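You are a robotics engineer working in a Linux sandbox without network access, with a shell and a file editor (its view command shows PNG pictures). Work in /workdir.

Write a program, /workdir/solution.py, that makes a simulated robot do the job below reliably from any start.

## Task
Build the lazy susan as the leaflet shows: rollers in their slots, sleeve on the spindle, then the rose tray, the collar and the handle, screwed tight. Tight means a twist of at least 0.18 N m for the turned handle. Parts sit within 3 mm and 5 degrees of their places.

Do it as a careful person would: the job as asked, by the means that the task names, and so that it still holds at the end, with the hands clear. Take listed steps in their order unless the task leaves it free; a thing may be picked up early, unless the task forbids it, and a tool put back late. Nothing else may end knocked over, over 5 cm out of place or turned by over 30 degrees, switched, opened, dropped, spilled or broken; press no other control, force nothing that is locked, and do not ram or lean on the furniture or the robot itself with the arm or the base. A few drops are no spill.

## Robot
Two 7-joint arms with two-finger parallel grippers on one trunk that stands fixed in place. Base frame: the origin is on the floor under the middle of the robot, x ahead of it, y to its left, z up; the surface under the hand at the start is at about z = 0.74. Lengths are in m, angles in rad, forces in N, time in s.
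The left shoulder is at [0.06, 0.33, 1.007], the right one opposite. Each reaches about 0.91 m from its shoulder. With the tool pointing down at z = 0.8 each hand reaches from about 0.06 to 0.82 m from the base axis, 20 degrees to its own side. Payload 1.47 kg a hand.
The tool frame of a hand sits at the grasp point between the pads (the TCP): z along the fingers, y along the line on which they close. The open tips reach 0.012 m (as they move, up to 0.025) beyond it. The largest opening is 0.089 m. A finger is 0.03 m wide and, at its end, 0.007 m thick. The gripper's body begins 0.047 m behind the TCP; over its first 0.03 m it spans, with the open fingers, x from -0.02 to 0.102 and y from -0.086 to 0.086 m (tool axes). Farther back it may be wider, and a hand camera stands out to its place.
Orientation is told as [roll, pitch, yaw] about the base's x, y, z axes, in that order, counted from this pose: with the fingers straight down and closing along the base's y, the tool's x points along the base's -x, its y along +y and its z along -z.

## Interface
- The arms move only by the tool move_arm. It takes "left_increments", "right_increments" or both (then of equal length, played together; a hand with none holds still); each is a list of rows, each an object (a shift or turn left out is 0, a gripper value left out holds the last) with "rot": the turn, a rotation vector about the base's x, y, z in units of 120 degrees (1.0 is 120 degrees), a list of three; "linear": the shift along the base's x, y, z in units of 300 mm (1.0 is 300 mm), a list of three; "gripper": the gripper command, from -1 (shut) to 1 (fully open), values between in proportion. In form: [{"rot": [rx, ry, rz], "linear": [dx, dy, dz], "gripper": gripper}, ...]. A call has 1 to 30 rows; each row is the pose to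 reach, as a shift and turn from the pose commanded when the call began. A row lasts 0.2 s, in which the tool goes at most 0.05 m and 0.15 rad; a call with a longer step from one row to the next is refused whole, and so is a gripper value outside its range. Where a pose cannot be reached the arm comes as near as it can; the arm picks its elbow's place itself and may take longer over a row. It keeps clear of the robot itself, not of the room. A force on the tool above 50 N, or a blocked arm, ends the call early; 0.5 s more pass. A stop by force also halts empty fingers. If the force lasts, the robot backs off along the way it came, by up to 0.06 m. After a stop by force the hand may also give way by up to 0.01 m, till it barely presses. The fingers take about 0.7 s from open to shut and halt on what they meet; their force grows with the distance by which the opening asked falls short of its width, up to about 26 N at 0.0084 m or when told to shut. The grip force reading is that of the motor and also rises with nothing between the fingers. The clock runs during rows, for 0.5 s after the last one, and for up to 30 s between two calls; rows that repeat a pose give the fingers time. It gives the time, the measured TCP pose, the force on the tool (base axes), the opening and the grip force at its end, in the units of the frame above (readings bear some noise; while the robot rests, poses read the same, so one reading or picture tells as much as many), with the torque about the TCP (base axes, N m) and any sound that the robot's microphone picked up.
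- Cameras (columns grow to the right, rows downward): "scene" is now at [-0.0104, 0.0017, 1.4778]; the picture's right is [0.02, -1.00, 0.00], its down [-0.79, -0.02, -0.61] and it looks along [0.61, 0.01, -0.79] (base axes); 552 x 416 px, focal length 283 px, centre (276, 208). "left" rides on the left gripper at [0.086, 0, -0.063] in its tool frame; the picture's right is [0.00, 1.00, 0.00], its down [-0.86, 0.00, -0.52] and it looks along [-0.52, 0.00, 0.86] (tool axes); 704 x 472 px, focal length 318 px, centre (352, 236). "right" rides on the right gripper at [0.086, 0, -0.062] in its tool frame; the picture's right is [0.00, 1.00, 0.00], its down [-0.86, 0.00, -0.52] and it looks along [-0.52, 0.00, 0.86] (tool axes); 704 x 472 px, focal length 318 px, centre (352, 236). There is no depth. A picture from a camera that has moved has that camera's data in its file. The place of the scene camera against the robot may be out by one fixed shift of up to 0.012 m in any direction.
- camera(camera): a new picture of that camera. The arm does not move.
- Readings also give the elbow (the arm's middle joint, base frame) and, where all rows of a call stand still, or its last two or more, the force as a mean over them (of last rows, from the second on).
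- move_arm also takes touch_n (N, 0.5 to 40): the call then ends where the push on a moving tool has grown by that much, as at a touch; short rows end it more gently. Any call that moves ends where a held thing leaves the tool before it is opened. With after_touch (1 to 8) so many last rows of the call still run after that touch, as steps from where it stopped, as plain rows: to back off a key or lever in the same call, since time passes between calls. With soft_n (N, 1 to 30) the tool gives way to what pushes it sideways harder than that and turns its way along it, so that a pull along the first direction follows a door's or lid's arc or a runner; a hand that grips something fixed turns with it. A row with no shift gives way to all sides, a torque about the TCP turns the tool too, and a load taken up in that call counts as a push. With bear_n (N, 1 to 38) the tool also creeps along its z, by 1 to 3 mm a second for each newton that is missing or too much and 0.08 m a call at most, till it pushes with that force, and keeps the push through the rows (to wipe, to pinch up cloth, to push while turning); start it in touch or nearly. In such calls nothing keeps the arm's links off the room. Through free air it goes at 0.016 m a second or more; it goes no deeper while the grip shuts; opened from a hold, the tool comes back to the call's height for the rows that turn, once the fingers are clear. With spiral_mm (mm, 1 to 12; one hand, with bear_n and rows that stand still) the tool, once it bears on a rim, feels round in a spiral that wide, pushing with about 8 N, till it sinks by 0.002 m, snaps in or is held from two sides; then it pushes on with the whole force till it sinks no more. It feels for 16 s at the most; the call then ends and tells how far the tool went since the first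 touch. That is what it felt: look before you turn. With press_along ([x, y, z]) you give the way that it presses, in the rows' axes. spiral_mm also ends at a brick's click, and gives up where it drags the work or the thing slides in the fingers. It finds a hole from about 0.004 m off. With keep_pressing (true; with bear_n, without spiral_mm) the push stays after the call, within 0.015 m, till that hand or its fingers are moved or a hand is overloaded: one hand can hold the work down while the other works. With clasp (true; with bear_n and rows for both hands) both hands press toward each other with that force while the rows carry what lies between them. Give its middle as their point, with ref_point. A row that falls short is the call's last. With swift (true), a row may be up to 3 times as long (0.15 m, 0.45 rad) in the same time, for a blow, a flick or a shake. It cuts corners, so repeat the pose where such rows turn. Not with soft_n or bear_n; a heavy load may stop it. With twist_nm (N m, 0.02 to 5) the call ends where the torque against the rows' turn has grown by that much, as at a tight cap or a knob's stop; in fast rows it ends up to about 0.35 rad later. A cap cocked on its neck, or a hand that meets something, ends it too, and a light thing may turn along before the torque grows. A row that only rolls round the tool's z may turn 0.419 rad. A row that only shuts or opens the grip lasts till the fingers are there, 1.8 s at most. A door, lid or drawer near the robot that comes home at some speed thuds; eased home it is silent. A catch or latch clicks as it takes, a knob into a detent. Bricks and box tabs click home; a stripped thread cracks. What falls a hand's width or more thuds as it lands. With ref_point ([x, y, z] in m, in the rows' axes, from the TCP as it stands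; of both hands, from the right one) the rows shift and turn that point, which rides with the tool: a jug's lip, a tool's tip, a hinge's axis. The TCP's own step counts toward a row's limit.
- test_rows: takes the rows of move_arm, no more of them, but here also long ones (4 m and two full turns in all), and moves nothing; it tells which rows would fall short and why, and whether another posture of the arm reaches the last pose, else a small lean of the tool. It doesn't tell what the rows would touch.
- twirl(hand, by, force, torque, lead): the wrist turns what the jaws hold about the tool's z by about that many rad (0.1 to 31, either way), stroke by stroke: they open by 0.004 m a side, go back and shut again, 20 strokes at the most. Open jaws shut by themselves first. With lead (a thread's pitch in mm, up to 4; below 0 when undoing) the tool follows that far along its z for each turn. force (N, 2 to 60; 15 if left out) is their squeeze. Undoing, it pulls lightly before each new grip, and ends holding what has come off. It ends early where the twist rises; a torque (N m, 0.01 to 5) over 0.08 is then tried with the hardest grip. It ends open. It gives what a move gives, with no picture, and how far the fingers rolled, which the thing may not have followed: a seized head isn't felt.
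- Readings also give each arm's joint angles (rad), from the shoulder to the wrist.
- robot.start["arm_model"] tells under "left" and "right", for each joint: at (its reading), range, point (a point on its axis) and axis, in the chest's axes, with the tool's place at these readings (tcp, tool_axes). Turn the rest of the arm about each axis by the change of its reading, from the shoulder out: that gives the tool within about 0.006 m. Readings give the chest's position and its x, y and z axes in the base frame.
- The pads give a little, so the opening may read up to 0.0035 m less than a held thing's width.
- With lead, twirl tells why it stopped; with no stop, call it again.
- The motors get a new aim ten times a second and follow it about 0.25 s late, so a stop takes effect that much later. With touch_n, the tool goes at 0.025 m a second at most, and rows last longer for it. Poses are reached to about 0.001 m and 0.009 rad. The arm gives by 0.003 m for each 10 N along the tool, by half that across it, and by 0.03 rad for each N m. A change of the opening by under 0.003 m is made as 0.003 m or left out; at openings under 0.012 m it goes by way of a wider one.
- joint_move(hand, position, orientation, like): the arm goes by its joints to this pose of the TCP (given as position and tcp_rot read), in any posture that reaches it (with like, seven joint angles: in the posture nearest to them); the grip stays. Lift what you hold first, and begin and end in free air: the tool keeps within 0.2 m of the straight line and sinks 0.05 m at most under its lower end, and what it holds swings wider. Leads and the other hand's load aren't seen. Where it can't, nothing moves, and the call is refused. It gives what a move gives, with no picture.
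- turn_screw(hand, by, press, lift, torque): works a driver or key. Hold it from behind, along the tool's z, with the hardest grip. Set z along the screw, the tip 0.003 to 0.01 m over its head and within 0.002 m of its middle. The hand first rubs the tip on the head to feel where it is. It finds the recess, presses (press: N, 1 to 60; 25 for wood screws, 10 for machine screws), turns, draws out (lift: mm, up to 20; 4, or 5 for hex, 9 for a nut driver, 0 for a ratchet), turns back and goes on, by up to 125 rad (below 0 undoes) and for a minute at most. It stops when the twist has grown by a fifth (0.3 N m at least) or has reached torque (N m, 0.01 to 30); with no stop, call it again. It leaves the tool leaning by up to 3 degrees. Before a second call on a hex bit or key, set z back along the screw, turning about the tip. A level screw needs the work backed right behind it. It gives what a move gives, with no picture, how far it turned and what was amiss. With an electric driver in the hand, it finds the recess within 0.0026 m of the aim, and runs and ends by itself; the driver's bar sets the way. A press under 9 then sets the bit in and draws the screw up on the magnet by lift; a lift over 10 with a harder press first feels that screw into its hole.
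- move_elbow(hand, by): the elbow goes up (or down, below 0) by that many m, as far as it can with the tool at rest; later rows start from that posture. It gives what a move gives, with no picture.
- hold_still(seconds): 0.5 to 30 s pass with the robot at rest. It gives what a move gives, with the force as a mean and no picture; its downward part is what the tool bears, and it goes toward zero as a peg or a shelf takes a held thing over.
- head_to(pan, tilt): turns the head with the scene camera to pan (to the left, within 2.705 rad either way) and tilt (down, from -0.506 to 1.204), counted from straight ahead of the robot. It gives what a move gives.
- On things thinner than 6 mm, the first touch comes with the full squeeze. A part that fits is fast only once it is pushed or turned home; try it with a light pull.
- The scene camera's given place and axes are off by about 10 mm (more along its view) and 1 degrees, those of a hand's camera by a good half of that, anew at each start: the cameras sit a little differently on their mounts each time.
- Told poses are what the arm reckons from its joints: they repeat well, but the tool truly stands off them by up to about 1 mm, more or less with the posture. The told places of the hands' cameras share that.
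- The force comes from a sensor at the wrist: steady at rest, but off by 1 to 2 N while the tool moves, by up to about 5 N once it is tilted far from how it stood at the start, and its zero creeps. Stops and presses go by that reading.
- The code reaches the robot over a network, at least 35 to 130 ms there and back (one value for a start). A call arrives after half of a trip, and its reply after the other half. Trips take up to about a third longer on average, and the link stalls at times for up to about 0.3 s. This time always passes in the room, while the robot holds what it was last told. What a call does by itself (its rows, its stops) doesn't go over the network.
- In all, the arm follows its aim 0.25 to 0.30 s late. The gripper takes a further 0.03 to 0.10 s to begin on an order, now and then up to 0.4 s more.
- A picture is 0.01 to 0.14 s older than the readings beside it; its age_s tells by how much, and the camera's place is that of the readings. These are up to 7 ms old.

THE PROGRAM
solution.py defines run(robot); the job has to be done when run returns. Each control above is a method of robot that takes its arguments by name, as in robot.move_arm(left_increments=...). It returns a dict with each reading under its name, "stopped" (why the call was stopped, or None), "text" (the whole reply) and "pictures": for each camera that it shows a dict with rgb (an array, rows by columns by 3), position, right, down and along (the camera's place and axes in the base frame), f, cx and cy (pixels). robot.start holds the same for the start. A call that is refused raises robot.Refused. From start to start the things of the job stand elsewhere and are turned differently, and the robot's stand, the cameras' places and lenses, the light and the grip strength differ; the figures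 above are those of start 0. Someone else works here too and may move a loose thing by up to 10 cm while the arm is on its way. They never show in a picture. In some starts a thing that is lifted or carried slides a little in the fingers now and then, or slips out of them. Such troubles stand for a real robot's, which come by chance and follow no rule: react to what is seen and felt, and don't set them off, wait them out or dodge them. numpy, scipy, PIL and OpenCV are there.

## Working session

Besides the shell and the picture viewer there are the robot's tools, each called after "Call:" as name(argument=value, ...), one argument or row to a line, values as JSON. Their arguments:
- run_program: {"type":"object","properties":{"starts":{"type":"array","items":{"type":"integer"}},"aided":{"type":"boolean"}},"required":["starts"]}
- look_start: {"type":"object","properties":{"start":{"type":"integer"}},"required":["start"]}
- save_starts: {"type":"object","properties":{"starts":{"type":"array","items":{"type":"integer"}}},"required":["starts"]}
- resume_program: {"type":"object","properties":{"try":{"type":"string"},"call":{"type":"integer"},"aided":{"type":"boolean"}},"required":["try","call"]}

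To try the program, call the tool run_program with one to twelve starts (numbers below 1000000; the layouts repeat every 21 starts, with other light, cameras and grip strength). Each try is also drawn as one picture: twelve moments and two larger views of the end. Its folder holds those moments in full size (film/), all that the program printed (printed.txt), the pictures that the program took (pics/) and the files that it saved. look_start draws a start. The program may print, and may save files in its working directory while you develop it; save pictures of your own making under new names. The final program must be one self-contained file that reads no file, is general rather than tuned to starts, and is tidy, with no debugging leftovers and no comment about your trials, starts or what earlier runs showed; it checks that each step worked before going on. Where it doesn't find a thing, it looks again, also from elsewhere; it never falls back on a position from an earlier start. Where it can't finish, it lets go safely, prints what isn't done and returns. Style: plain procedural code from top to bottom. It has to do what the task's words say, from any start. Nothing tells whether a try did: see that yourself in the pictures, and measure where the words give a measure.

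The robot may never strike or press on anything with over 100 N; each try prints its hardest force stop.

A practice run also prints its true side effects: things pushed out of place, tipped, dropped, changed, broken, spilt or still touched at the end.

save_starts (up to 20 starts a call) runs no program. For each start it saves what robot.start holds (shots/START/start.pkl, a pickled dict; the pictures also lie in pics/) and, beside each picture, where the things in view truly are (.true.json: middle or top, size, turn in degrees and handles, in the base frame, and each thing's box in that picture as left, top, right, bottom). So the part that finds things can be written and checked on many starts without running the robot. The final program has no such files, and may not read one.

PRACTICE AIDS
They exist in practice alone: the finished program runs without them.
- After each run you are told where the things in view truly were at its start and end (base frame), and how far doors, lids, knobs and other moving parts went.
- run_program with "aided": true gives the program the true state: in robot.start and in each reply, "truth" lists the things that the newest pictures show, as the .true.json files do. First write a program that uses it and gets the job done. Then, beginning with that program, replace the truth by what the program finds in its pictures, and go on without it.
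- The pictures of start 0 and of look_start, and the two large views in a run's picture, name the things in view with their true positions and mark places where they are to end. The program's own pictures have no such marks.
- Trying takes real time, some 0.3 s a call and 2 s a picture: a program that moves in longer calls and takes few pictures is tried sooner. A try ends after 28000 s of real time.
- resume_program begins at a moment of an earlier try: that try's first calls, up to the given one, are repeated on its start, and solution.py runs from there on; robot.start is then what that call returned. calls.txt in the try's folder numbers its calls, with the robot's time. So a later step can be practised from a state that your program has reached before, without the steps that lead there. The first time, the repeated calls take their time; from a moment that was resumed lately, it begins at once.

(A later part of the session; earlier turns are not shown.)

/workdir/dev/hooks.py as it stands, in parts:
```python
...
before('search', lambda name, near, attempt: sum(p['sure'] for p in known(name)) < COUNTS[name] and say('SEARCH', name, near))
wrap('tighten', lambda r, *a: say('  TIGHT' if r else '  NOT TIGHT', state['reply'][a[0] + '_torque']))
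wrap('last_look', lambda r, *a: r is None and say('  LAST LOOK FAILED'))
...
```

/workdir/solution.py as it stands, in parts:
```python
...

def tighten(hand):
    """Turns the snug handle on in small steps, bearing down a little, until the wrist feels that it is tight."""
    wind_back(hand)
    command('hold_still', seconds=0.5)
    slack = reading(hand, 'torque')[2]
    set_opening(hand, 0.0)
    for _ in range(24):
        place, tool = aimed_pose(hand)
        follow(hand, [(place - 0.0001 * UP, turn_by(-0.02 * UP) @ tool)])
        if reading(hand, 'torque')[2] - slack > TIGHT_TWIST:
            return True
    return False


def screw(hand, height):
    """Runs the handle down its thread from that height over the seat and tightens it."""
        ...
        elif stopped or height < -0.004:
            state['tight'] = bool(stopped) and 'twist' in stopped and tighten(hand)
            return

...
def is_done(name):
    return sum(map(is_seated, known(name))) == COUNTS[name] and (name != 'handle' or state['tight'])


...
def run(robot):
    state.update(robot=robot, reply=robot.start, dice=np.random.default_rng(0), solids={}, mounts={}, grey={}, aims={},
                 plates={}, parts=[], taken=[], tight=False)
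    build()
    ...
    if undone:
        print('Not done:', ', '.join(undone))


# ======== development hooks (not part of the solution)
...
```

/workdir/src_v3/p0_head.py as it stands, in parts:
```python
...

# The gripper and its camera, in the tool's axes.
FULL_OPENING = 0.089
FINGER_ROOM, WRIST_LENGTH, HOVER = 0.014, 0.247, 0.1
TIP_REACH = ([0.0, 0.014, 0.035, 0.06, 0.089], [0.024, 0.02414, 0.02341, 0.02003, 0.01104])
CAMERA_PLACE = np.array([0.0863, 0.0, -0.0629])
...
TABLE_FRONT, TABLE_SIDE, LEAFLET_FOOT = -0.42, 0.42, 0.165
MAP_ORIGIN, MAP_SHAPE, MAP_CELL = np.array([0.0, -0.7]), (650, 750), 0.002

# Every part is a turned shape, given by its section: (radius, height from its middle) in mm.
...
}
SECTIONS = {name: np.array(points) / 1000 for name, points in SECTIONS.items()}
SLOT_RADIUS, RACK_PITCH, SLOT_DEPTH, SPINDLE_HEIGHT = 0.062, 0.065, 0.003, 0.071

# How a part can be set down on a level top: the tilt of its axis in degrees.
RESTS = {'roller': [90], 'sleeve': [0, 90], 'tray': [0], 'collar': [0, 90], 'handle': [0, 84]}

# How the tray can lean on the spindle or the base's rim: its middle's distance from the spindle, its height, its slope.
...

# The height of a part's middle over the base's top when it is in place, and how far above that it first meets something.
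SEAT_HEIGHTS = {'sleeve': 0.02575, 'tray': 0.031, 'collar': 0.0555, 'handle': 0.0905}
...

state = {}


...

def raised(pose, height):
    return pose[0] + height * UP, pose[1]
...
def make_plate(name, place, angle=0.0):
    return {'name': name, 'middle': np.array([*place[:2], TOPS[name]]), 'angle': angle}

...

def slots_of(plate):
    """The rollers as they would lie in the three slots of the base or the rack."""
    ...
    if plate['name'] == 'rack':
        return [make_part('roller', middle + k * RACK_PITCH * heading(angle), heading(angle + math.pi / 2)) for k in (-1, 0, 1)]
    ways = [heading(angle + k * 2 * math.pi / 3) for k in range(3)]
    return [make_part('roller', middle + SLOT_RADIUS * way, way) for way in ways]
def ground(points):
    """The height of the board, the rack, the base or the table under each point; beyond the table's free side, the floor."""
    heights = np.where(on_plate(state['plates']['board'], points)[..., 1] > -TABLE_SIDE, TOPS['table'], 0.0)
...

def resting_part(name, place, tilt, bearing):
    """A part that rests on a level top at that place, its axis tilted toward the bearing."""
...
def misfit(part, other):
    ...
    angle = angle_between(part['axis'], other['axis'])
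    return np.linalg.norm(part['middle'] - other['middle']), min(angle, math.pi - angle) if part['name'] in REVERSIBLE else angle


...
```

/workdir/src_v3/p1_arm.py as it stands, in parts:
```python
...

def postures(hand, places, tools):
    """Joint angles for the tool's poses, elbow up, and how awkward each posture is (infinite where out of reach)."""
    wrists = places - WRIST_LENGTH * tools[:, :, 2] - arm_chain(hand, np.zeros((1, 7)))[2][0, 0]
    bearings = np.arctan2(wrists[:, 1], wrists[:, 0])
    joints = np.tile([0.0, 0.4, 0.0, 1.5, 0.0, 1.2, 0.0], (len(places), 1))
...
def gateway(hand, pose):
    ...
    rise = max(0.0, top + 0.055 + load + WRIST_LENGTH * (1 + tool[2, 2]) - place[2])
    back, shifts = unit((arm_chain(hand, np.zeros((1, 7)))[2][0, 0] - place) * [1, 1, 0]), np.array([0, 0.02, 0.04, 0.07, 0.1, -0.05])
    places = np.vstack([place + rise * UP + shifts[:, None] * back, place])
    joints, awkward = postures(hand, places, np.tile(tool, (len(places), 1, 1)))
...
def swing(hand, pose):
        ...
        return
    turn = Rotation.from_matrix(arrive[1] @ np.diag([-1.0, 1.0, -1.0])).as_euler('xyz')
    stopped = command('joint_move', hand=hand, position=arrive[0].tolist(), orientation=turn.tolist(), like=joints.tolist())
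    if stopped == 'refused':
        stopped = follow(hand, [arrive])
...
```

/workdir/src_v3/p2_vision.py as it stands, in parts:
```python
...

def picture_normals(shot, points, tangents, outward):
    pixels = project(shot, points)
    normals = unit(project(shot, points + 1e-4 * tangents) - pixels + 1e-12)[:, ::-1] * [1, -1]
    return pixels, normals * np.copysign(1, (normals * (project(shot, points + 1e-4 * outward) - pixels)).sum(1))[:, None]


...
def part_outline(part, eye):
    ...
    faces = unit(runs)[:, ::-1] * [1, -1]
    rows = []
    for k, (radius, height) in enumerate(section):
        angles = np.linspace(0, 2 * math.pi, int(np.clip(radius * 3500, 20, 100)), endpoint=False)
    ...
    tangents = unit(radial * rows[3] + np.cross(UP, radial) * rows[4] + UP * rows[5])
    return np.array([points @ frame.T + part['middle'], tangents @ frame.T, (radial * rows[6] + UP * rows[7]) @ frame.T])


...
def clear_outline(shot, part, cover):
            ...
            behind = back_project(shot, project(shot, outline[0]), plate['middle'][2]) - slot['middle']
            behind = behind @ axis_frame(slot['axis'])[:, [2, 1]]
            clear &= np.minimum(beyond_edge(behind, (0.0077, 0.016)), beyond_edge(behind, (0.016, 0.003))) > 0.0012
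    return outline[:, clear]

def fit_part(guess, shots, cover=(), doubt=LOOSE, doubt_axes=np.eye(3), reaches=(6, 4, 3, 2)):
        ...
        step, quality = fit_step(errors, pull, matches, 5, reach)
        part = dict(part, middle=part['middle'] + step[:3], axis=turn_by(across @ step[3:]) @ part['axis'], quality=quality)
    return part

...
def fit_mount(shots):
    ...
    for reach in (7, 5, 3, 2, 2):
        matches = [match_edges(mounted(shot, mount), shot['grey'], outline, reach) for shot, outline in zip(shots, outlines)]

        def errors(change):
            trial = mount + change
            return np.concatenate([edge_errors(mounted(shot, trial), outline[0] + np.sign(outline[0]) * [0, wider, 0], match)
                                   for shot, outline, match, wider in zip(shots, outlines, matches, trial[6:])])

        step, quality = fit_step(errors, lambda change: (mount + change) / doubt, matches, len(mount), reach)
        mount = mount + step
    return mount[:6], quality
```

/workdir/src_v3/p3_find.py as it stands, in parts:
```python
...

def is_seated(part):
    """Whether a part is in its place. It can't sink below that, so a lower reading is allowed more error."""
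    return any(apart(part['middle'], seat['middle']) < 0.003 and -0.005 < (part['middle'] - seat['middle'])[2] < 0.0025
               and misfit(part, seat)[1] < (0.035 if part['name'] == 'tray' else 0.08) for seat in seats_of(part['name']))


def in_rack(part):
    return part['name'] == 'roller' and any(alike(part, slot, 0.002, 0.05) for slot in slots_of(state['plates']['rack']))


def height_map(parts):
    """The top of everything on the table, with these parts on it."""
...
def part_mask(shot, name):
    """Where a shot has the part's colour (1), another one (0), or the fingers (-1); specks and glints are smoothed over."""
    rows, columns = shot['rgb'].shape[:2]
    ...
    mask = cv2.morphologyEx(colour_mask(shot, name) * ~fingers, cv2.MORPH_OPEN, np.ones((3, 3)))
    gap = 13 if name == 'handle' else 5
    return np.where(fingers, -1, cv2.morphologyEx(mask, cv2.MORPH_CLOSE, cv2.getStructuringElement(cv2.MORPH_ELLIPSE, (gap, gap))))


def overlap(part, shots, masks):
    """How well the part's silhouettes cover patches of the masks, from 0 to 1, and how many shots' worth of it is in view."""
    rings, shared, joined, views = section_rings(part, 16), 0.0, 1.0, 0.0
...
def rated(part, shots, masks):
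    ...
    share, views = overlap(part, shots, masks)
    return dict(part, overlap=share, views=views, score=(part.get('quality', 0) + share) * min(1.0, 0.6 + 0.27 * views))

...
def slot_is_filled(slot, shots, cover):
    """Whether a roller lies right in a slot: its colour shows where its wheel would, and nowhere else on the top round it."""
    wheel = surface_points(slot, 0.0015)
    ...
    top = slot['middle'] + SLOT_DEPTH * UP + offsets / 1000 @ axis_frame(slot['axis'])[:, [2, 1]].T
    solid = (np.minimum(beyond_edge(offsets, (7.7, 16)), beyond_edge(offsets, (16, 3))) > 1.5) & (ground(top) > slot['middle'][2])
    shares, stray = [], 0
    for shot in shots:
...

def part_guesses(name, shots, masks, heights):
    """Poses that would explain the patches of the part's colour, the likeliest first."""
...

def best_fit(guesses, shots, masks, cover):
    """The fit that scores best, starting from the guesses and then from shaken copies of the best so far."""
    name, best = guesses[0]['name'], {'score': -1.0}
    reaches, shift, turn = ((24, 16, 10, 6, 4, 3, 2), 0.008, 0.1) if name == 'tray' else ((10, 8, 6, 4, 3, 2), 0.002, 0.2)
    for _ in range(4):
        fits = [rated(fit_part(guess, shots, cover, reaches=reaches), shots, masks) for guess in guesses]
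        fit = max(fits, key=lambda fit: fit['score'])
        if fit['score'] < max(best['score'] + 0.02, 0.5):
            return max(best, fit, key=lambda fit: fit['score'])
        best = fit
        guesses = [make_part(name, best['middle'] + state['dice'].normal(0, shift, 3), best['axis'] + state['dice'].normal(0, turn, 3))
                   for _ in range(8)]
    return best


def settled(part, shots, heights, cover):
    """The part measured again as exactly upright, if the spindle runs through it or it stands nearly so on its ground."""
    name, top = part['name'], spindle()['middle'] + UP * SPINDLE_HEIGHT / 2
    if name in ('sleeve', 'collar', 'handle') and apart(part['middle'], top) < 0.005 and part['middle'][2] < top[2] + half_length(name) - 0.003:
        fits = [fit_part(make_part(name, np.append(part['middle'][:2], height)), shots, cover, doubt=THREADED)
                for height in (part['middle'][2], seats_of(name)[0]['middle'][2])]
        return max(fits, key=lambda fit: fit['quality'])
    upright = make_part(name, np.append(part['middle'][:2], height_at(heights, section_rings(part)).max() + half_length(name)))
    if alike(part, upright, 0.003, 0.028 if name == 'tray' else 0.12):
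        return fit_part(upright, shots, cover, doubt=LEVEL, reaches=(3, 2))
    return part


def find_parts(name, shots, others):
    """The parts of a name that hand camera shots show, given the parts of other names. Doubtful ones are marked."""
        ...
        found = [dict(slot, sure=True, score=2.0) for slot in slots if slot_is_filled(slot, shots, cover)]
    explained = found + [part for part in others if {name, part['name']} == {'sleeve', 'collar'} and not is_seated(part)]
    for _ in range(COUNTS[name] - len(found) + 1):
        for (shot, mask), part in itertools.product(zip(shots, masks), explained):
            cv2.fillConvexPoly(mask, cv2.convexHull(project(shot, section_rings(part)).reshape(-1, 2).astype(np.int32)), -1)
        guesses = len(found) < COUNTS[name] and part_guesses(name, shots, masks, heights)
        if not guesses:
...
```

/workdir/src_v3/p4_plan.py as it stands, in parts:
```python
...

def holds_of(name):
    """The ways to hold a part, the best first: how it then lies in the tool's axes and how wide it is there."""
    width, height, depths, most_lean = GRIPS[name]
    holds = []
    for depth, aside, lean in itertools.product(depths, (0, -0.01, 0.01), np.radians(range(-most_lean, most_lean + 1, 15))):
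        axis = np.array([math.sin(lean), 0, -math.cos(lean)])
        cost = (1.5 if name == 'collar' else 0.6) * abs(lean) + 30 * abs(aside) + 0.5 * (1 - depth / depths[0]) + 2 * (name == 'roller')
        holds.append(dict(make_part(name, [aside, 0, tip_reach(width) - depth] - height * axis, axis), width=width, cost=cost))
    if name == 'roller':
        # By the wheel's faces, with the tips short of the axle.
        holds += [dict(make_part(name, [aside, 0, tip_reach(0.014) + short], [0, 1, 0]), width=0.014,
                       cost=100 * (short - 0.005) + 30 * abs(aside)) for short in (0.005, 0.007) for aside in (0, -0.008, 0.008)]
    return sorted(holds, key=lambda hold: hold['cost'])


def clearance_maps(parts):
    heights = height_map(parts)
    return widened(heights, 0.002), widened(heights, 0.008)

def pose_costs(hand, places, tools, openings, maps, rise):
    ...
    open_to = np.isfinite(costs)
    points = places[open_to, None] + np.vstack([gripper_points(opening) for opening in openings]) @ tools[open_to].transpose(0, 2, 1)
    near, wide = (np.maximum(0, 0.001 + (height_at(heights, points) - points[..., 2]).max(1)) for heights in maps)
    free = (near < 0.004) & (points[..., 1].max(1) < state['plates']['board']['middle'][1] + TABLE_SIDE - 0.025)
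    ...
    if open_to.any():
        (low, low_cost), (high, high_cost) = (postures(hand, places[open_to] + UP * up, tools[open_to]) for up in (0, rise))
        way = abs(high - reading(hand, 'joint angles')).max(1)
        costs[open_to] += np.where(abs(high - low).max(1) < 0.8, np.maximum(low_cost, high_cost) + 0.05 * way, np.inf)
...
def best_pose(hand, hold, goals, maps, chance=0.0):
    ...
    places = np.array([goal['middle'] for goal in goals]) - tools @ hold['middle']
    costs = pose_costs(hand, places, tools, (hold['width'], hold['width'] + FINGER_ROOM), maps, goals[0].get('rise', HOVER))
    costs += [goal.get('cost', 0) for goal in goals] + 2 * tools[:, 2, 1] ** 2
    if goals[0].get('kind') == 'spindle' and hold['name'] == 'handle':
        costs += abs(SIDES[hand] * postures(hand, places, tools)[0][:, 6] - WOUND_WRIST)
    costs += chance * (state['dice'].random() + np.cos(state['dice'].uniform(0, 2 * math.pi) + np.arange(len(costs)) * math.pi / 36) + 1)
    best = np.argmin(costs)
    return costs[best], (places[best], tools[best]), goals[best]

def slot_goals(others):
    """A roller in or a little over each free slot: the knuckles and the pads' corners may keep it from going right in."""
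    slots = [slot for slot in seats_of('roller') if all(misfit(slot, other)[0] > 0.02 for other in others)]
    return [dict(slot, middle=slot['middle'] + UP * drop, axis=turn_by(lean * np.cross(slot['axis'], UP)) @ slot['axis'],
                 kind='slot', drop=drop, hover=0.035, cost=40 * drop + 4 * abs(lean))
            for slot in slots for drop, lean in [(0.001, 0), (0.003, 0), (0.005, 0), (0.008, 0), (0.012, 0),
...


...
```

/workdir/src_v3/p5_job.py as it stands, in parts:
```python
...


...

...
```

```bash
cd /workdir; cat > /tmp/tidy1.py <<'E'
exec(open('/workdir/dev/ed.py').read())
# ---- p0
sub(P0, "# The height of a part's middle over the base's top when it is in place, and how far above that it first meets something.",
        "# The height of a seated part's middle over the base's top, and how far above its seat it first meets something.")
sub(P0, """        return [make_part('roller', middle + k * RACK_PITCH * heading(angle), heading(angle + math.pi / 2)) for k in (-1, 0, 1)]
""", """        across = heading(angle + math.pi / 2)
        return [make_part('roller', middle + k * RACK_PITCH * heading(angle), across) for k in (-1, 0, 1)]
""")
sub(P0, '''"""The height of the board, the rack, the base or the table under each point; beyond the table's free side, the floor."""''',
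        '''"""The height of the board, the rack, the base, the table or the floor under each point."""''')
sub(P0, """    return np.linalg.norm(part['middle'] - other['middle']), min(angle, math.pi - angle) if part['name'] in REVERSIBLE else angle
""", """    if part['name'] in REVERSIBLE:
        angle = min(angle, math.pi - angle)
    return np.linalg.norm(part['middle'] - other['middle']), angle
""")
sub(P0, """# The gripper and its camera, in the tool's axes.
FULL_OPENING = 0.089
FINGER_ROOM, WRIST_LENGTH, HOVER = 0.014, 0.247, 0.1
""", """# How much wider than a part the fingers open, and how high over it they come in.
FINGER_ROOM, HOVER = 0.014, 0.1

# The gripper and its camera, in the tool's axes. How far the tips reach depends on the opening.
FULL_OPENING, WRIST_LENGTH = 0.089, 0.247
""")
sub(P0, """MAP_ORIGIN, MAP_SHAPE, MAP_CELL = np.array([0.0, -0.7]), (650, 750), 0.002
""", """SLOT_RADIUS, RACK_PITCH, SLOT_DEPTH, SPINDLE_HEIGHT = 0.062, 0.065, 0.003, 0.071

# The grid of the map of heights.
MAP_ORIGIN, MAP_SHAPE, MAP_CELL = np.array([0.0, -0.7]), (650, 750), 0.002
""")
sub(P0, """SECTIONS = {name: np.array(points) / 1000 for name, points in SECTIONS.items()}
SLOT_RADIUS, RACK_PITCH, SLOT_DEPTH, SPINDLE_HEIGHT = 0.062, 0.065, 0.003, 0.071
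""", """SECTIONS = {name: np.array(points) / 1000 for name, points in SECTIONS.items()}
""")
sub(P0, """state = {}
""", """# The robot, its last readings and all that is known of the scene; run fills it.
state = {}
""")
sub(P0, """def resting_part(name, place, tilt, bearing):""", """def at_height(place, height):
    return np.array([place[0], place[1], height])


def resting_part(name, place, tilt, bearing):""")
sub(P0, "'middle': np.array([*place[:2], TOPS[name]])", "'middle': at_height(place, TOPS[name])")
# move at_height next to raised
s = open(P0).read()
blk = """def at_height(place, height):
    return np.array([place[0], place[1], height])


"""
s = s.replace(blk, '').replace("def raised(pose, height):", blk + "def raised(pose, height):")
open(P0, 'w').write(s)

# ---- p1
sub(P1, """def postures(hand, places, tools):""", """def shoulder(hand):
    return arm_chain(hand, np.zeros((1, 7)))[2][0, 0]


def postures(hand, places, tools):""")
sub(P1, "- arm_chain(hand, np.zeros((1, 7)))[2][0, 0]\n", "- shoulder(hand)\n")
sub(P1, """    back, shifts = unit((arm_chain(hand, np.zeros((1, 7)))[2][0, 0] - place) * [1, 1, 0]), np.array([0, 0.02, 0.04, 0.07, 0.1, -0.05])
""", """    back, shifts = unit((shoulder(hand) - place) * [1, 1, 0]), np.array([0, 0.02, 0.04, 0.07, 0.1, -0.05])
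""")
sub(P1, """    turn = Rotation.from_matrix(arrive[1] @ np.diag([-1.0, 1.0, -1.0])).as_euler('xyz')
    stopped = command('joint_move', hand=hand, position=arrive[0].tolist(), orientation=turn.tolist(), like=joints.tolist())
""", """    turn = Rotation.from_matrix(arrive[1] @ np.diag([-1.0, 1.0, -1.0])).as_euler('xyz').tolist()
    stopped = command('joint_move', hand=hand, position=arrive[0].tolist(), orientation=turn, like=joints.tolist())
""")

# ---- p2
sub(P2, """    return pixels, normals * np.copysign(1, (normals * (project(shot, points + 1e-4 * outward) - pixels)).sum(1))[:, None]
""", """    signs = np.copysign(1, (normals * (project(shot, points + 1e-4 * outward) - pixels)).sum(1))
    return pixels, normals * signs[:, None]
""")
sub(P2, """def picture_normals(shot, points, tangents, outward):
""", """def picture_normals(shot, points, tangents, outward):
    \"\"\"An outline's pixels in a shot, and its outward normals there.\"\"\"
""")
sub(P2, """    return np.array([points @ frame.T + part['middle'], tangents @ frame.T, (radial * rows[6] + UP * rows[7]) @ frame.T])
""", """    outward = radial * rows[6] + UP * rows[7]
    return np.array([points @ frame.T + part['middle'], tangents @ frame.T, outward @ frame.T])
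""")
sub(P2, """    rows = []
    for k, (radius, height) in enumerate(section):""", """    # A row holds the radius, the height and the angle of a point, its tangent and its way out, in the section's terms.
    rows = []
    for k, (radius, height) in enumerate(section):""")
sub(P2, """        part = dict(part, middle=part['middle'] + step[:3], axis=turn_by(across @ step[3:]) @ part['axis'], quality=quality)
""", """        axis = turn_by(across @ step[3:]) @ part['axis']
        part = dict(part, middle=part['middle'] + step[:3], axis=axis, quality=quality)
""")
sub(P2, """        matches = [match_edges(mounted(shot, mount), shot['grey'], outline, reach) for shot, outline in zip(shots, outlines)]

        def errors(change):
            trial = mount + change
            return np.concatenate([edge_errors(mounted(shot, trial), outline[0] + np.sign(outline[0]) * [0, wider, 0], match)
                                   for shot, outline, match, wider in zip(shots, outlines, matches, trial[6:])])
""", """        matches = [match_edges(mounted(shot, mount), shot['grey'], outline, reach)
                   for shot, outline in zip(shots, outlines)]

        def errors(change):
            trial = mount + change
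            edges = [outline[0] + np.sign(outline[0]) * [0, wider, 0] for outline, wider in zip(outlines, trial[6:])]
            return np.concatenate([edge_errors(mounted(shot, trial), points, match)
                                   for shot, points, match in zip(shots, edges, matches)])
""")

# ---- p3
func(P3, 'is_seated', '''
def is_seated(part):
    """Whether a part is in its place. It can't sink below that, so a lower reading is allowed more error."""
    most_tilt = 0.035 if part['name'] == 'tray' else 0.08
    return any(apart(part['middle'], seat['middle']) < 0.003 and -0.005 < (part['middle'] - seat['middle'])[2] < 0.0025
               and misfit(part, seat)[1] < most_tilt for seat in seats_of(part['name']))
''')
func(P3, 'in_rack', '''
def in_rack(part):
    slots = slots_of(state['plates']['rack'])
    return part['name'] == 'roller' and any(alike(part, slot, 0.002, 0.05) for slot in slots)
''')
sub(P3, '''"""Where a shot has the part's colour (1), another one (0), or the fingers (-1); specks and glints are smoothed over."""''',
        '''"""Where a shot has the part's colour (1), another one (0) or the fingers (-1), without specks and glints."""''')
sub(P3, """    gap = 13 if name == 'handle' else 5
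    return np.where(fingers, -1, cv2.morphologyEx(mask, cv2.MORPH_CLOSE, cv2.getStructuringElement(cv2.MORPH_ELLIPSE, (gap, gap))))
""", """    glint = cv2.getStructuringElement(cv2.MORPH_ELLIPSE, (13, 13) if name == 'handle' else (5, 5))
    return np.where(fingers, -1, cv2.morphologyEx(mask, cv2.MORPH_CLOSE, glint))
""")
sub(P3, '''"""How well the part's silhouettes cover patches of the masks, from 0 to 1, and how many shots' worth of it is in view."""''',
        '''"""How well the part's silhouettes cover patches of the masks, from 0 to 1, and how many views there are of it."""''')
sub(P3, '''"""Whether a roller lies right in a slot: its colour shows where its wheel would, and nowhere else on the top round it."""''',
        '''"""Whether a roller lies right in a slot: its colour shows where its wheel would, and not on the top round it."""''')
sub(P3, """    solid = (np.minimum(beyond_edge(offsets, (7.7, 16)), beyond_edge(offsets, (16, 3))) > 1.5) & (ground(top) > slot['middle'][2])
""", """    solid = (beyond_slot(offsets / 1000) > 0.0015) & (ground(top) > slot['middle'][2])
""")
sub(P2, """            behind = behind @ axis_frame(slot['axis'])[:, [2, 1]]
            clear &= np.minimum(beyond_edge(behind, (0.0077, 0.016)), beyond_edge(behind, (0.016, 0.003))) > 0.0012
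""", """            clear &= beyond_slot(behind @ axis_frame(slot['axis'])[:, [2, 1]]) > 0.0012
""")
sub(P0, """def slots_of(plate):""", '''def beyond_slot(offsets):
    """How far places, counted along and across a roller's axle, lie outside its cross-shaped slot."""
    return np.minimum(beyond_edge(offsets, (0.0077, 0.016)), beyond_edge(offsets, (0.016, 0.003)))


def slots_of(plate):''')
sub(P3, "    return dict(part, overlap=share, views=views, score=", "    return dict(part, views=views, score=")
func(P3, 'part_guesses', '''
def likeliest(poses, shots, masks, count):
    poses = sorted((rated(pose, shots, masks) for pose in poses), key=lambda pose: -pose['score'])
    return [pose for pose in poses[:count] if pose['score'] > 0.15]


def tray_guesses(shots, masks):
    """The tray lying flat, on the board or on the rollers, where its colour shows; and leaning on the base."""
    base, ways = state['plates']['base']['middle'], [heading(k * math.pi / 8) for k in range(16)]
    heights = TOPS['board'] + half_length('tray'), TOPS['base'] + SEAT_HEIGHTS['tray']
    flat = [make_part('tray', at_height(find_patch(shot, 'tray', height)[0], height))
            for shot in shots for height in heights]
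    leaning = [make_part('tray', base + distance * way + height * UP, UP + slope * way)
               for way in ways for distance, height, slope in TRAY_LEANS]
    return flat + likeliest(leaning, shots, masks, 8)


def patch_guesses(name, shots, masks, heights):
    """A small part lying at each patch of its colour that is on the table and of a fitting size."""
    guesses = []
    for shot, mask in zip(shots, masks):
        _, _, sizes, centres = cv2.connectedComponentsWithStats((mask > 0).astype(np.uint8))
        for size, centre in zip(sizes[1:, cv2.CC_STAT_AREA], centres[1:]):
            place = back_project(shot, centre, TOPS['board'] + 0.015)
            area = size * ((place - shot['eye']) @ shot['axes'][:, 2] / shot['f']) ** 2
            if over_table(place) and 0.0001 < area < 0.005:
                guesses += likeliest(resting_poses(name, shot, centre, heights), shots, masks, 4)
    return guesses


def part_guesses(name, shots, masks, heights):
    """Poses that would explain the patches of the part's colour, the likeliest first."""
    guesses = tray_guesses(shots, masks) if name == 'tray' else patch_guesses(name, shots, masks, heights)
    if name != 'roller':
        seat, rises = seats_of(name)[0]['middle'], np.arange(0, ENTRIES[name] + 0.002, 0.004)
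        guesses += likeliest([make_part(name, seat + UP * rise) for rise in rises], shots, masks, 1)
    return likeliest(known(name) + guesses, shots, masks, 16)
''')
func(P3, 'best_fit', '''
def best_fit(guesses, shots, masks, cover):
    """The fit that scores best, starting from the guesses and then from shaken copies of the best so far."""
    name, best, shake = guesses[0]['name'], {'score': -1.0}, state['dice'].normal
    reaches = (24, 16, 10, 6, 4, 3, 2) if name == 'tray' else (10, 8, 6, 4, 3, 2)
    shift, turn = (0.008, 0.1) if name == 'tray' else (0.002, 0.2)
    for _ in range(4):
        fits = [rated(fit_part(guess, shots, cover, reaches=reaches), shots, masks) for guess in guesses]
        fit = max(fits, key=lambda fit: fit['score'])
        if fit['score'] < max(best['score'] + 0.02, 0.5):
            return max(best, fit, key=lambda fit: fit['score'])
        best = fit
        guesses = [make_part(name, best['middle'] + shake(0, shift, 3), best['axis'] + shake(0, turn, 3))
                   for _ in range(8)]
    return best
''')
func(P3, 'settled', '''
def settled(part, shots, heights, cover):
    """The part measured again as exactly upright, if the spindle runs through it or it stands nearly so."""
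    name, middle, tip = part['name'], part['middle'], state['plates']['base']['middle'] + UP * SPINDLE_HEIGHT
    threaded = apart(middle, tip) < 0.005 and middle[2] < tip[2] + half_length(name) - 0.003
    if threaded and name in ('sleeve', 'collar', 'handle'):
        fits = [fit_part(make_part(name, at_height(middle, height)), shots, cover, doubt=THREADED)
                for height in (middle[2], seats_of(name)[0]['middle'][2])]
        return max(fits, key=lambda fit: fit['quality'])
    upright = make_part(name, at_height(middle, height_at(heights, section_rings(part)).max() + half_length(name)))
    if alike(part, upright, 0.003, 0.028 if name == 'tray' else 0.12):
        return fit_part(upright, shots, cover, doubt=LEVEL, reaches=(3, 2))
    return part
''')
sub(P3, """    explained = found + [part for part in others if {name, part['name']} == {'sleeve', 'collar'} and not is_seated(part)]
""", """    same_brass = [part for part in others if {name, part['name']} == {'sleeve', 'collar'} and not is_seated(part)]
    explained = found + same_brass
""")
sub(P3, """            cv2.fillConvexPoly(mask, cv2.convexHull(project(shot, section_rings(part)).reshape(-1, 2).astype(np.int32)), -1)
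""", """            pixels = project(shot, section_rings(part)).reshape(-1, 2).astype(np.int32)
            cv2.fillConvexPoly(mask, cv2.convexHull(pixels), -1)
""")

# ---- p4
func(P4, 'holds_of', '''
def holds_of(name):
    """The ways to hold a part, the best first: how it then lies in the tool's axes and how wide it is there."""
    width, height, depths, most_lean = GRIPS[name]
    leans, lean_cost = np.radians(range(-most_lean, most_lean + 1, 15)), 1.5 if name == 'collar' else 0.6
    holds = []
    for depth, aside, lean in itertools.product(depths, (0, -0.01, 0.01), leans):
        axis = np.array([math.sin(lean), 0, -math.cos(lean)])
        part = make_part(name, [aside, 0, tip_reach(width) - depth] - height * axis, axis)
        cost = lean_cost * abs(lean) + 30 * abs(aside) + 0.5 * (1 - depth / depths[0]) + 2 * (name == 'roller')
        holds.append(dict(part, width=width, cost=cost))
    if name == 'roller':
        # A roller is best held by its wheel's faces, with the tips short of the axle.
        for short, aside in itertools.product((0.005, 0.007), (0, -0.008, 0.008)):
            part = make_part(name, [aside, 0, tip_reach(0.014) + short], [0, 1, 0])
            holds.append(dict(part, width=0.014, cost=100 * (short - 0.005) + 30 * abs(aside)))
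    return sorted(holds, key=lambda hold: hold['cost'])
''')
sub(P4, """    points = places[open_to, None] + np.vstack([gripper_points(opening) for opening in openings]) @ tools[open_to].transpose(0, 2, 1)
""", """    gripper = np.vstack([gripper_points(opening) for opening in openings])
    points = places[open_to, None] + gripper @ tools[open_to].transpose(0, 2, 1)
""")
sub(P4, """        (low, low_cost), (high, high_cost) = (postures(hand, places[open_to] + UP * up, tools[open_to]) for up in (0, rise))
""", """        low, low_cost = postures(hand, places[open_to], tools[open_to])
        high, high_cost = postures(hand, places[open_to] + UP * rise, tools[open_to])
""")
sub(P4, """    costs = pose_costs(hand, places, tools, (hold['width'], hold['width'] + FINGER_ROOM), maps, goals[0].get('rise', HOVER))
""", """    openings = hold['width'], hold['width'] + FINGER_ROOM
    costs = pose_costs(hand, places, tools, openings, maps, goals[0].get('rise', HOVER))
""")
sub(P4, """    costs += chance * (state['dice'].random() + np.cos(state['dice'].uniform(0, 2 * math.pi) + np.arange(len(costs)) * math.pi / 36) + 1)
""", """    level, phase = state['dice'].random(), state['dice'].uniform(0, 2 * math.pi)
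    costs += chance * (1 + level + np.cos(phase + np.arange(len(costs)) * math.pi / 36))
""")
func(P4, 'slot_goals', '''
def slot_goals(others):
    """A roller in or a little over each free slot, since the fingers may keep it from going right in."""
    slots = [slot for slot in seats_of('roller') if all(misfit(slot, other)[0] > 0.02 for other in others)]
    ways = [(0.001, 0), (0.003, 0), (0.005, 0), (0.008, 0), (0.012, 0),
            (0.005, 0.07), (0.005, -0.07), (0.008, 0.14), (0.008, -0.14)]
    goals = []
    for slot, (drop, lean) in itertools.product(slots, ways):
        axis = turn_by(lean * np.cross(slot['axis'], UP)) @ slot['axis']
        goals.append(dict(make_part('roller', slot['middle'] + UP * drop, axis), kind='slot', drop=drop, hover=0.035,
                          cost=40 * drop + 4 * abs(lean)))
    return goals
''')
sub(P4, """    places = [state['plates']['board']['middle'] + [ahead, aside, 0] for ahead in (-0.22, -0.285) for aside in (-0.1, -0.2, 0, 0.1)]
""", """    board = state['plates']['board']['middle']
    places = [board + [ahead, aside, 0] for ahead in (-0.22, -0.285) for aside in (-0.1, -0.2, 0, 0.1)]
""")
sub(P4, """    picks = [k * len(rolls) + np.argmin(costs[side, k]) for k in (first, (first + 6) % 24) if np.isfinite(costs[side, k]).any()]
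""", """    picks = [k * len(rolls) + np.argmin(costs[side, k]) for k in (first, (first + 6) % 24)
             if np.isfinite(costs[side, k]).any()]
""")

# ---- p5
sub(P5, """    return np.linalg.norm(rise[:2]) < slack and -0.004 < rise[2] < ENTRIES[part['name']] + 0.002 and part['axis'][2] > 0.99
""", """    upright = part['axis'][2] > 0.99
    return upright and np.linalg.norm(rise[:2]) < slack and -0.004 < rise[2] < ENTRIES[part['name']] + 0.002
""")
sub(P5, """                move_base(dict(base, middle=np.append((fit if fit['quality'] > 0.5 else guess)['middle'][:2], base['middle'][2])))
""", """                middle = fit['middle'] if fit['quality'] > 0.5 else guess['middle']
                move_base(dict(base, middle=at_height(middle, base['middle'][2])))
""")
sub(P5, """        ranked = sorted(found + kept, key=lambda part: (not part['sure'], apart(part['middle'], place) > 0.08, -part['score']))
        distinct = [part for k, part in enumerate(ranked) if all(misfit(part, other)[0] > 0.012 for other in ranked[:k])]
""", """        ranked = sorted(found + kept,
                        key=lambda part: (not part['sure'], apart(part['middle'], place) > 0.08, -part['score']))
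        distinct = [part for k, part in enumerate(ranked)
                    if all(misfit(part, better)[0] > 0.012 for better in ranked[:k])]
""")
sub(P5, """            state['grey'][hand] = np.median(sample(tints(shots[-1]), project(shots[-1], table[~hidden(shots[-1], table)])), 0)
""", """            pixels = project(shots[-1], table[~hidden(shots[-1], table)])
            state['grey'][hand] = np.median(sample(tints(shots[-1]), pixels), 0)
""")
sub(P5, "    board, best = state['plates']['board']['middle'], 0.0\n", "    board, best = state['plates']['board']['middle'], -1.0\n")
sub(P5, """    seen = fit_part(part, [shot], all_but(part), doubt=(0.003, 0.003, 0.0001, 0.005, 0.005, 0.005), reaches=(8, 5, 3, 2))
""", """    doubt = (0.003, 0.003, 0.0001, 0.005, 0.005, 0.005)
    seen = fit_part(part, [shot], all_but(part), doubt=doubt, reaches=(8, 5, 3, 2))
""")
func(P5, 'convey', '''
def carrying_floor():
    """The map of heights that a carried part keeps above: what is known, and what may have been moved into the way."""
    over_loose_parts = TOPS['board'] + 2 * half_length('handle') + 0.007
    floor = np.maximum(widened(height_map(state['parts']), 0.02) + 0.012, over_loose_parts)
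    round_base = apart(map_places(), state['plates']['base']['middle']) < 0.11
    floor[round_base] = np.maximum(floor[round_base], TOPS['base'] + SPINDLE_HEIGHT + 0.008)
    return floor


def convey(hand, hold, pose):
    """Carries a held part to a pose, no higher than it takes. Tells if it got there with the part in the hand."""
    start, joints = aimed_pose(hand), reading(hand, 'joint angles')
    way = postures(hand, pose[0][None], pose[1][None])[0] - joints
    count = 2 + int(max(np.linalg.norm(pose[0] - start[0]) / 0.025, abs(way).max() / 0.12))
    shares = np.linspace(0, 1, count)[:, None]
    places, tools = start[0] + shares * (pose[0] - start[0]), arm_chain(hand, joints + shares * way)[1]
    tools[0], tools[-1] = start[1], pose[1]
    load = np.vstack([gripper_points(hold['width']), surface_points(hold, 0.006)])
    swept = places[:, None] + load @ tools.transpose(0, 2, 1)
    rises = np.maximum(0, (height_at(carrying_floor(), swept) - swept[..., 2]).max(1))
    places = places + maximum_filter1d(rises, 3)[:, None] * UP
    if np.isfinite(postures(hand, places, tools)[1]).all():
        stopped = follow(hand, list(zip(places, tools)), stride=0.03)
    else:
        stopped = follow(hand, [(places[0], tools[0])], stride=0.03) or not travel(hand, (places[-1], tools[-1]))
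    if not stopped and follow(hand, [pose], stride=0.02, touch_n=6):
        follow(hand, [raised(tool_pose(hand), 0.01)])
    return not stopped and holding(hand, hold)
''')
sub(P5, """convey(hand, hold, raised(pose, goal['hover'])) and holding(hand, hold)):""", """convey(hand, hold, raised(pose, goal['hover']))):""")
sub(P5, """    firm = fit_part(part, [shot], doubt=(0.0005, 0.0002, 0.001, 0.02, 0.003, 0.02), doubt_axes=tool, reaches=(8, 5, 3, 2))
    guesses = [(shift, np.zeros(3)) for shift in ([0.005, 0, 0], [-0.005, 0, 0], [0, 0, 0.005], [0, 0, -0.005], [0, 0, 0.01])]
""", """    doubt = (0.0005, 0.0002, 0.001, 0.02, 0.003, 0.02)
    firm = fit_part(part, [shot], doubt=doubt, doubt_axes=tool, reaches=(8, 5, 3, 2))
    shifts = [0.005, 0, 0], [-0.005, 0, 0], [0, 0, 0.005], [0, 0, -0.005], [0, 0, 0.01]
    guesses = [(shift, np.zeros(3)) for shift in shifts]
""")
sub(P5, """        guess = dict(part, middle=contact + swung @ (part['middle'] - contact) + tool @ shift, axis=swung @ part['axis'])
""", """        middle = contact + swung @ (part['middle'] - contact) + tool @ shift
        guess = dict(part, middle=middle, axis=swung @ part['axis'])
""")
sub(P5, '''"""Lowers a held part into its slot or onto the spindle, feeling for the hole where it meets a rim. Tells if it went in."""''',
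        '''"""Lowers a held part into its slot or onto the spindle, feeling round at a rim. Tells if it went in."""''')
sub(P5, '''"""Brings a held part to its seat, or else sets it on the table. Tells where to look for it, and how often it balked."""''',
        '''"""Brings a held part to its seat, or else to the table. Tells where to look for it, and how often it balked."""''')
sub(P5, """        as_planned = alike(hold, planned, 0.003, 0.06) and apart(base['middle'], state['plates']['base']['middle']) < 0.005
        if as_planned or not rounds_left:
""", """        base_stayed = apart(base['middle'], state['plates']['base']['middle']) < 0.005
        if base_stayed and alike(hold, planned, 0.003, 0.06) or not rounds_left:
""")
sub(P5, """    cost, pose, hand = min(((*best_pose(hand, hold, goals, maps)[:2], hand) for hand in HANDS), key=lambda choice: choice[0])
""", """    choices = [(*best_pose(hand, hold, goals, maps)[:2], hand) for hand in HANDS]
    cost, pose, hand = min(choices, key=lambda choice: choice[0])
""")
for f in (P4, P5):
    s = open(f).read()
    s = re.sub(r"np\.append\(([\w\[\]'\(\)]+?)\[:2\], ", r"at_height(\1, ", s)
    open(f, 'w').write(s)
E
python3 /tmp/tidy1.py; grep -n "at_height\|np.append" src/*.py | cut -c1-170; awk 'length>120 {print FILENAME":"FNR": "$0}' src/*.py; ./mk.sh final; python3 -m pyflakes --version; python3 -m pycodestyle --version
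```

```text
src/p0_head.py:134:def at_height(place, height):
src/p0_head.py:151:    return {'name': name, 'middle': at_height(place, TOPS[name]), 'angle': angle}
src/p1_arm.py:106:    best = np.argmin(np.minimum(awkward, 200) + np.append(20 * abs(shifts), 100))
src/p3_find.py:204:    flat = [make_part('tray', at_height(find_patch(shot, 'tray', height)[0], height))
src/p3_find.py:254:        fits = [fit_part(make_part(name, at_height(middle, height)), shots, cover, doubt=THREADED)
src/p3_find.py:257:    upright = make_part(name, at_height(middle, height_at(heights, section_rings(part)).max() + half_length(name)))
src/p4_plan.py:98:    return [dict(resting_part(name, at_height(place, TOPS['table'] + drop), math.radians(tilt), math.pi),
src/p4_plan.py:133:    places = at_height(place, max(place[2], TOPS['base'])) - tools @ (CAMERA_PLACE + 0.24 * sight)
src/p5_job.py:37:                guess = make_part('spindle', at_height(tray['middle'], spindle()['middle'][2]))
src/p5_job.py:40:                move_base(dict(base, middle=at_height(middle, base['middle'][2])))
src/p5_job.py:274:        short = lower(hand, (at_height(place, pose[0][2]), tool), 0.002)
src/p5_job.py:323:        lower(hand, (at_height(place, TOPS['table']), tool), 0.004)
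src/p5_job.py:350:            follow(hand, [(at_height(tool_pose(hand)[0], pose[0][2] + goal['hover']), pose[1])], stride=0.01)
src/p5_job.py:352:    return at_height(tool_pose(hand)[0], TOPS['base']), balks
1564 solution.py
python3.13: No module named pyflakes
python3.13: No module named pycodestyle
```

```bash
cd /workdir; ./mk.sh final; cat > dev/lint.py <<'E'
import ast, builtins, symtable, sys, collections
src = open('/workdir/solution.py').read()
tree = ast.parse(src)
top = symtable.symtable(src, 's', 'exec')
defined = {s.get_name() for s in top.get_symbols() if s.is_assigned() or s.is_imported() or s.is_namespace()}
loads = collections.Counter(n.id for n in ast.walk(tree) if isinstance(n, ast.Name) and isinstance(n.ctx, ast.Load))
print('unused globals', [d for d in defined if not loads[d]])
def walk(t):
    for s in t.get_symbols():
        if t is not top and s.is_global() and s.get_name() not in defined and not hasattr(builtins, s.get_name()):
            print('undefined', t.get_name(), s.get_name())
    for c in t.get_children(): walk(c)
walk(top)
for f in ast.walk(tree):
    if isinstance(f, ast.FunctionDef):
        st = {n.id for n in ast.walk(f) if isinstance(n, ast.Name) and isinstance(n.ctx, ast.Store)} | {a.arg for a in f.args.args}
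        ld = {n.id for n in ast.walk(f) if isinstance(n, ast.Name) and isinstance(n.ctx, ast.Load)}
        if st - ld - {'_'}: print('unused local', f.name, st - ld - {'_'})
        sh = st & defined
        if sh: print('shadows', f.name, sh)
print('long', [i + 1 for i, l in enumerate(src.split('\n')) if len(l) > 120])
E
python3 dev/lint.py; grep -n "overlap'" src/*.py dev/*.py | head; cat dev/t9.py
```

```text
1564 solution.py
unused globals ['run']
shadows make_part {'name'}
shadows make_plate {'name'}
shadows on_plate {'points'}
shadows ground {'name', 'points'}
shadows radius_of {'name'}
shadows half_length {'name'}
shadows resting_part {'name'}
shadows inside_part {'name', 'points'}
shadows inside_fingers {'points'}
shadows reading {'name'}
shadows arm_chain {'points'}
shadows postures {'points'}
shadows project {'points'}
shadows hidden {'points'}
shadows picture_normals {'points'}
shadows edge_errors {'points'}
shadows part_outline {'points'}
shadows plate_outline {'points'}
shadows fit_mount {'points'}
shadows map_cells {'points'}
shadows height_at {'points'}
shadows over_table {'points'}
shadows known {'name'}
shadows seats_of {'name'}
shadows height_map {'points'}
shadows colour_mask {'name'}
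shadows find_patch {'name'}
shadows find_plate {'name'}
shadows part_mask {'name'}
shadows resting_poses {'name'}
shadows patch_guesses {'name'}
shadows part_guesses {'name'}
shadows best_fit {'name'}
shadows settled {'name'}
shadows find_parts {'name', 'points'}
shadows holds_of {'name'}
shadows pose_costs {'points'}
shadows seat_goals {'name'}
shadows table_goals {'name'}
shadows observe {'name'}
shadows all_found {'name'}
shadows search {'name'}
shadows find_plates {'name'}
shadows work_in {'name'}
shadows carry {'name'}
shadows is_done {'name'}
shadows next_part {'name'}
shadows look_after {'name'}
shadows advance {'name'}
shadows build {'name'}
shadows run {'name'}
shadows errors {'points'}
long []
dev/off.py:33:    return '%s %s az%.0f tilt%.1f q%.2f o%.2f' % (p['name'], (p['middle'] * 1000).round(1), math.degrees(math.atan2(a[1], a[0])), math.degrees(math.acos(np.clip(a[2], -1, 1))), p.get('quality', 0), p.get('overlap', 0))
dev/t3.py:30:        print(n, name, round(t1, 1), 'true', t['yaw'], t['tilt'], [(((f['middle'] - (t['centre'] if name != 'roller' else min(R, key=lambda r: np.linalg.norm(r - f['middle'])))) * 1000).round(1), round(math.degrees(math.atan2(f['axis'][1], f['axis'][0]))), round(math.degrees(math.acos(f['axis'][2])), 1), round(float(f['quality']), 2), round(float(f.get('overlap', 0)), 2)) for f in F])
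# replays find_parts on logged pairs: t9.py NAME|all runs...   (prints only the doubtful ones unless -v)
exec(open('/workdir/dev/off.py').read())
import re
from multiprocessing import Pool
verbose='-v' in sys.argv; args=[a for a in sys.argv[1:] if a!='-v']
def one(run):
    L=load(run); seen=set(); lines=[]; n=0; t0=time.time()
    for line in open(f'/workdir/runs/{run}/log.txt'):
        m=re.match(r'  found (\w+) pic (\d+)',line)
        if not m or m[0] in seen or args[0] not in ('all',m[1]): continue
        seen.add(m[0]); k=int(m[2]); name=m[1]
        shots=[s for s in L[k-1:k+1] if s['opening']>0.08 and s['camera']==L[k]['camera']]; enter(L[k])
        if L[k+1:]: state['plates']=L[k+1]['plates']
        state['parts']=[p for p in state['parts'] if p['name']!=name or name=='tray']
        found=find_parts(name,shots,[p for p in state['parts'] if p['name']!=name]); tr=trues(L[k],name) or trues(L[k-1],name)
        out=[]; bad=False; n+=1
        def inview(t): return sum(bool(in_picture(s,project(s,np.array(t['centre']))) and not hidden(s,np.array([t['centre']]))[0] and np.linalg.norm(s['eye']-t['centre'])<0.4) for s in shots)
        for p in found:
            t=min(tr,key=lambda t:np.linalg.norm(t['centre']-p['middle'])) if tr else dict(centre=[0,0,0],tilt=0)
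            e=(p['middle']-t['centre'])*1000; tl=math.degrees(math.acos(min(1,p['axis'][2]))); dt=abs(tl-t['tilt'])
            if name in REVERSIBLE: dt=min(dt,abs(180-tl-t['tilt']))
            if np.linalg.norm(e)>3.2 or dt>6 or not p['sure']:
                bad=True
            if bad or verbose: out.append('%s t%.0f/%d s%.2f v%d%s'%(e.round(0),tl,t['tilt'],p.get('score',0),inview(t),' SURE' if p['sure'] else ''))
        for t in tr:
            if inview(t)==2 and all(np.linalg.norm(t['centre']-p['middle'])>0.01 for p in found): bad=True; out.append('MISSED %s t%d'%(t['centre'],t['tilt']))
        if bad or verbose: lines.append(' '.join([run,str(k),name,*out]))
    return lines+['%s: %d looks %.1fs each'%(run,n,(time.time()-t0)/max(n,1))]*(len(args)<4)
with Pool(2) as p:
    for lines in p.imap(one,[r.split('/')[-1] for r in args[1:]]):
        for l in lines: print(l,flush=True)
```

```bash
cd /workdir; cat > /tmp/tidy2.py <<'E'
exec(open('/workdir/dev/ed.py').read())
func(P5, 'tighten', '''
def tighten(hand):
    """Turns the snug handle on in small steps, bearing down a little, until it is tight. Gives the twist felt."""
    wind_back(hand)
    command('hold_still', seconds=0.5)
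    slack, twist = reading(hand, 'torque')[2], 0.0
    set_opening(hand, 0.0)
    for _ in range(24):
        place, tool = aimed_pose(hand)
        follow(hand, [(place - 0.0001 * UP, turn_by(-0.02 * UP) @ tool)])
        twist = reading(hand, 'torque')[2] - slack
        if twist > TIGHT_TWIST:
            break
    return twist
''')
sub(P5, "            state['tight'] = bool(stopped) and 'twist' in stopped and tighten(hand)\n",
        "            state['twist'] = tighten(hand) if stopped and 'twist' in stopped else 0.0\n")
sub(P5, """    return sum(map(is_seated, known(name))) == COUNTS[name] and (name != 'handle' or state['tight'])
""", """    tight = name != 'handle' or state['twist'] > TIGHT_TWIST
    return tight and sum(map(is_seated, known(name))) == COUNTS[name]
""")
sub(P5, "taken=[], tight=False)", "taken=[], twist=0.0)")
sub(P5, """        print('Not done:', ', '.join(undone))""", """        print('Not done:', ', '.join(undone))
    else:
        print(f"The lazy susan is built, its handle tightened with {state['twist']:.2f} N m.")""")
sub('/workdir/dev/hooks.py', "say('  TIGHT' if r else '  NOT TIGHT', ", "say('  TIGHT' if r > TIGHT_TWIST else '  NOT TIGHT', r, ")
E
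python3 /tmp/tidy2.py; ./mk.sh final; python3 dev/lint.py | grep -v shadows; tail -20 solution.py; head -5 runs/018_start21/calls.txt | cut -c1-300; OMP_NUM_THREADS=1 timeout 550 python3 dev/t9.py all runs/018_start21 runs/018_start24
```

```text
1568 solution.py
unused globals ['run']
long []
    while fruitless < 3:
        name = next((name for name in COUNTS if not is_done(name)), None)
        if name is None or attempts[name] >= 7 + 3 * COUNTS[name]:
            return
        advance(name, attempts[name])
        attempts[name] += 1
        fruitless = 0 if all_found(name) else fruitless + 1


def run(robot):
    state.update(robot=robot, reply=robot.start, dice=np.random.default_rng(0), solids={}, mounts={}, grey={}, aims={},
                 plates={}, parts=[], taken=[], twist=0.0)
    build()
    for hand in HANDS:
        park(hand)
    undone = [name for name in COUNTS if 'base' not in state['plates'] or not is_done(name)]
    if undone:
        print('Not done:', ', '.join(undone))
    else:
        print(f"The lazy susan is built, its handle tightened with {state['twist']:.2f} N m.")
1 4.3 s joint_move
2 6.2 s joint_move
3 10.2 s joint_move
4 11.8 s joint_move
5 12.9 s hold_still
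018_start21 26 collar [189. 424.  15.] t36/0 s1.16 v2 MISSED [0.64, -0.243, 0.75] t0
018_start21: 20 looks 2.3s each
018_start24 16 roller [-345.   89.  -14.] t26/90 s1.02 v2
018_start24 26 collar [-0.  0. -4.] t1/0 s1.56 v1
018_start24 52 tray [ 0.  3. -2.] t0/0 s1.58 v2 SURE
018_start24: 21 looks 2.5s each
```

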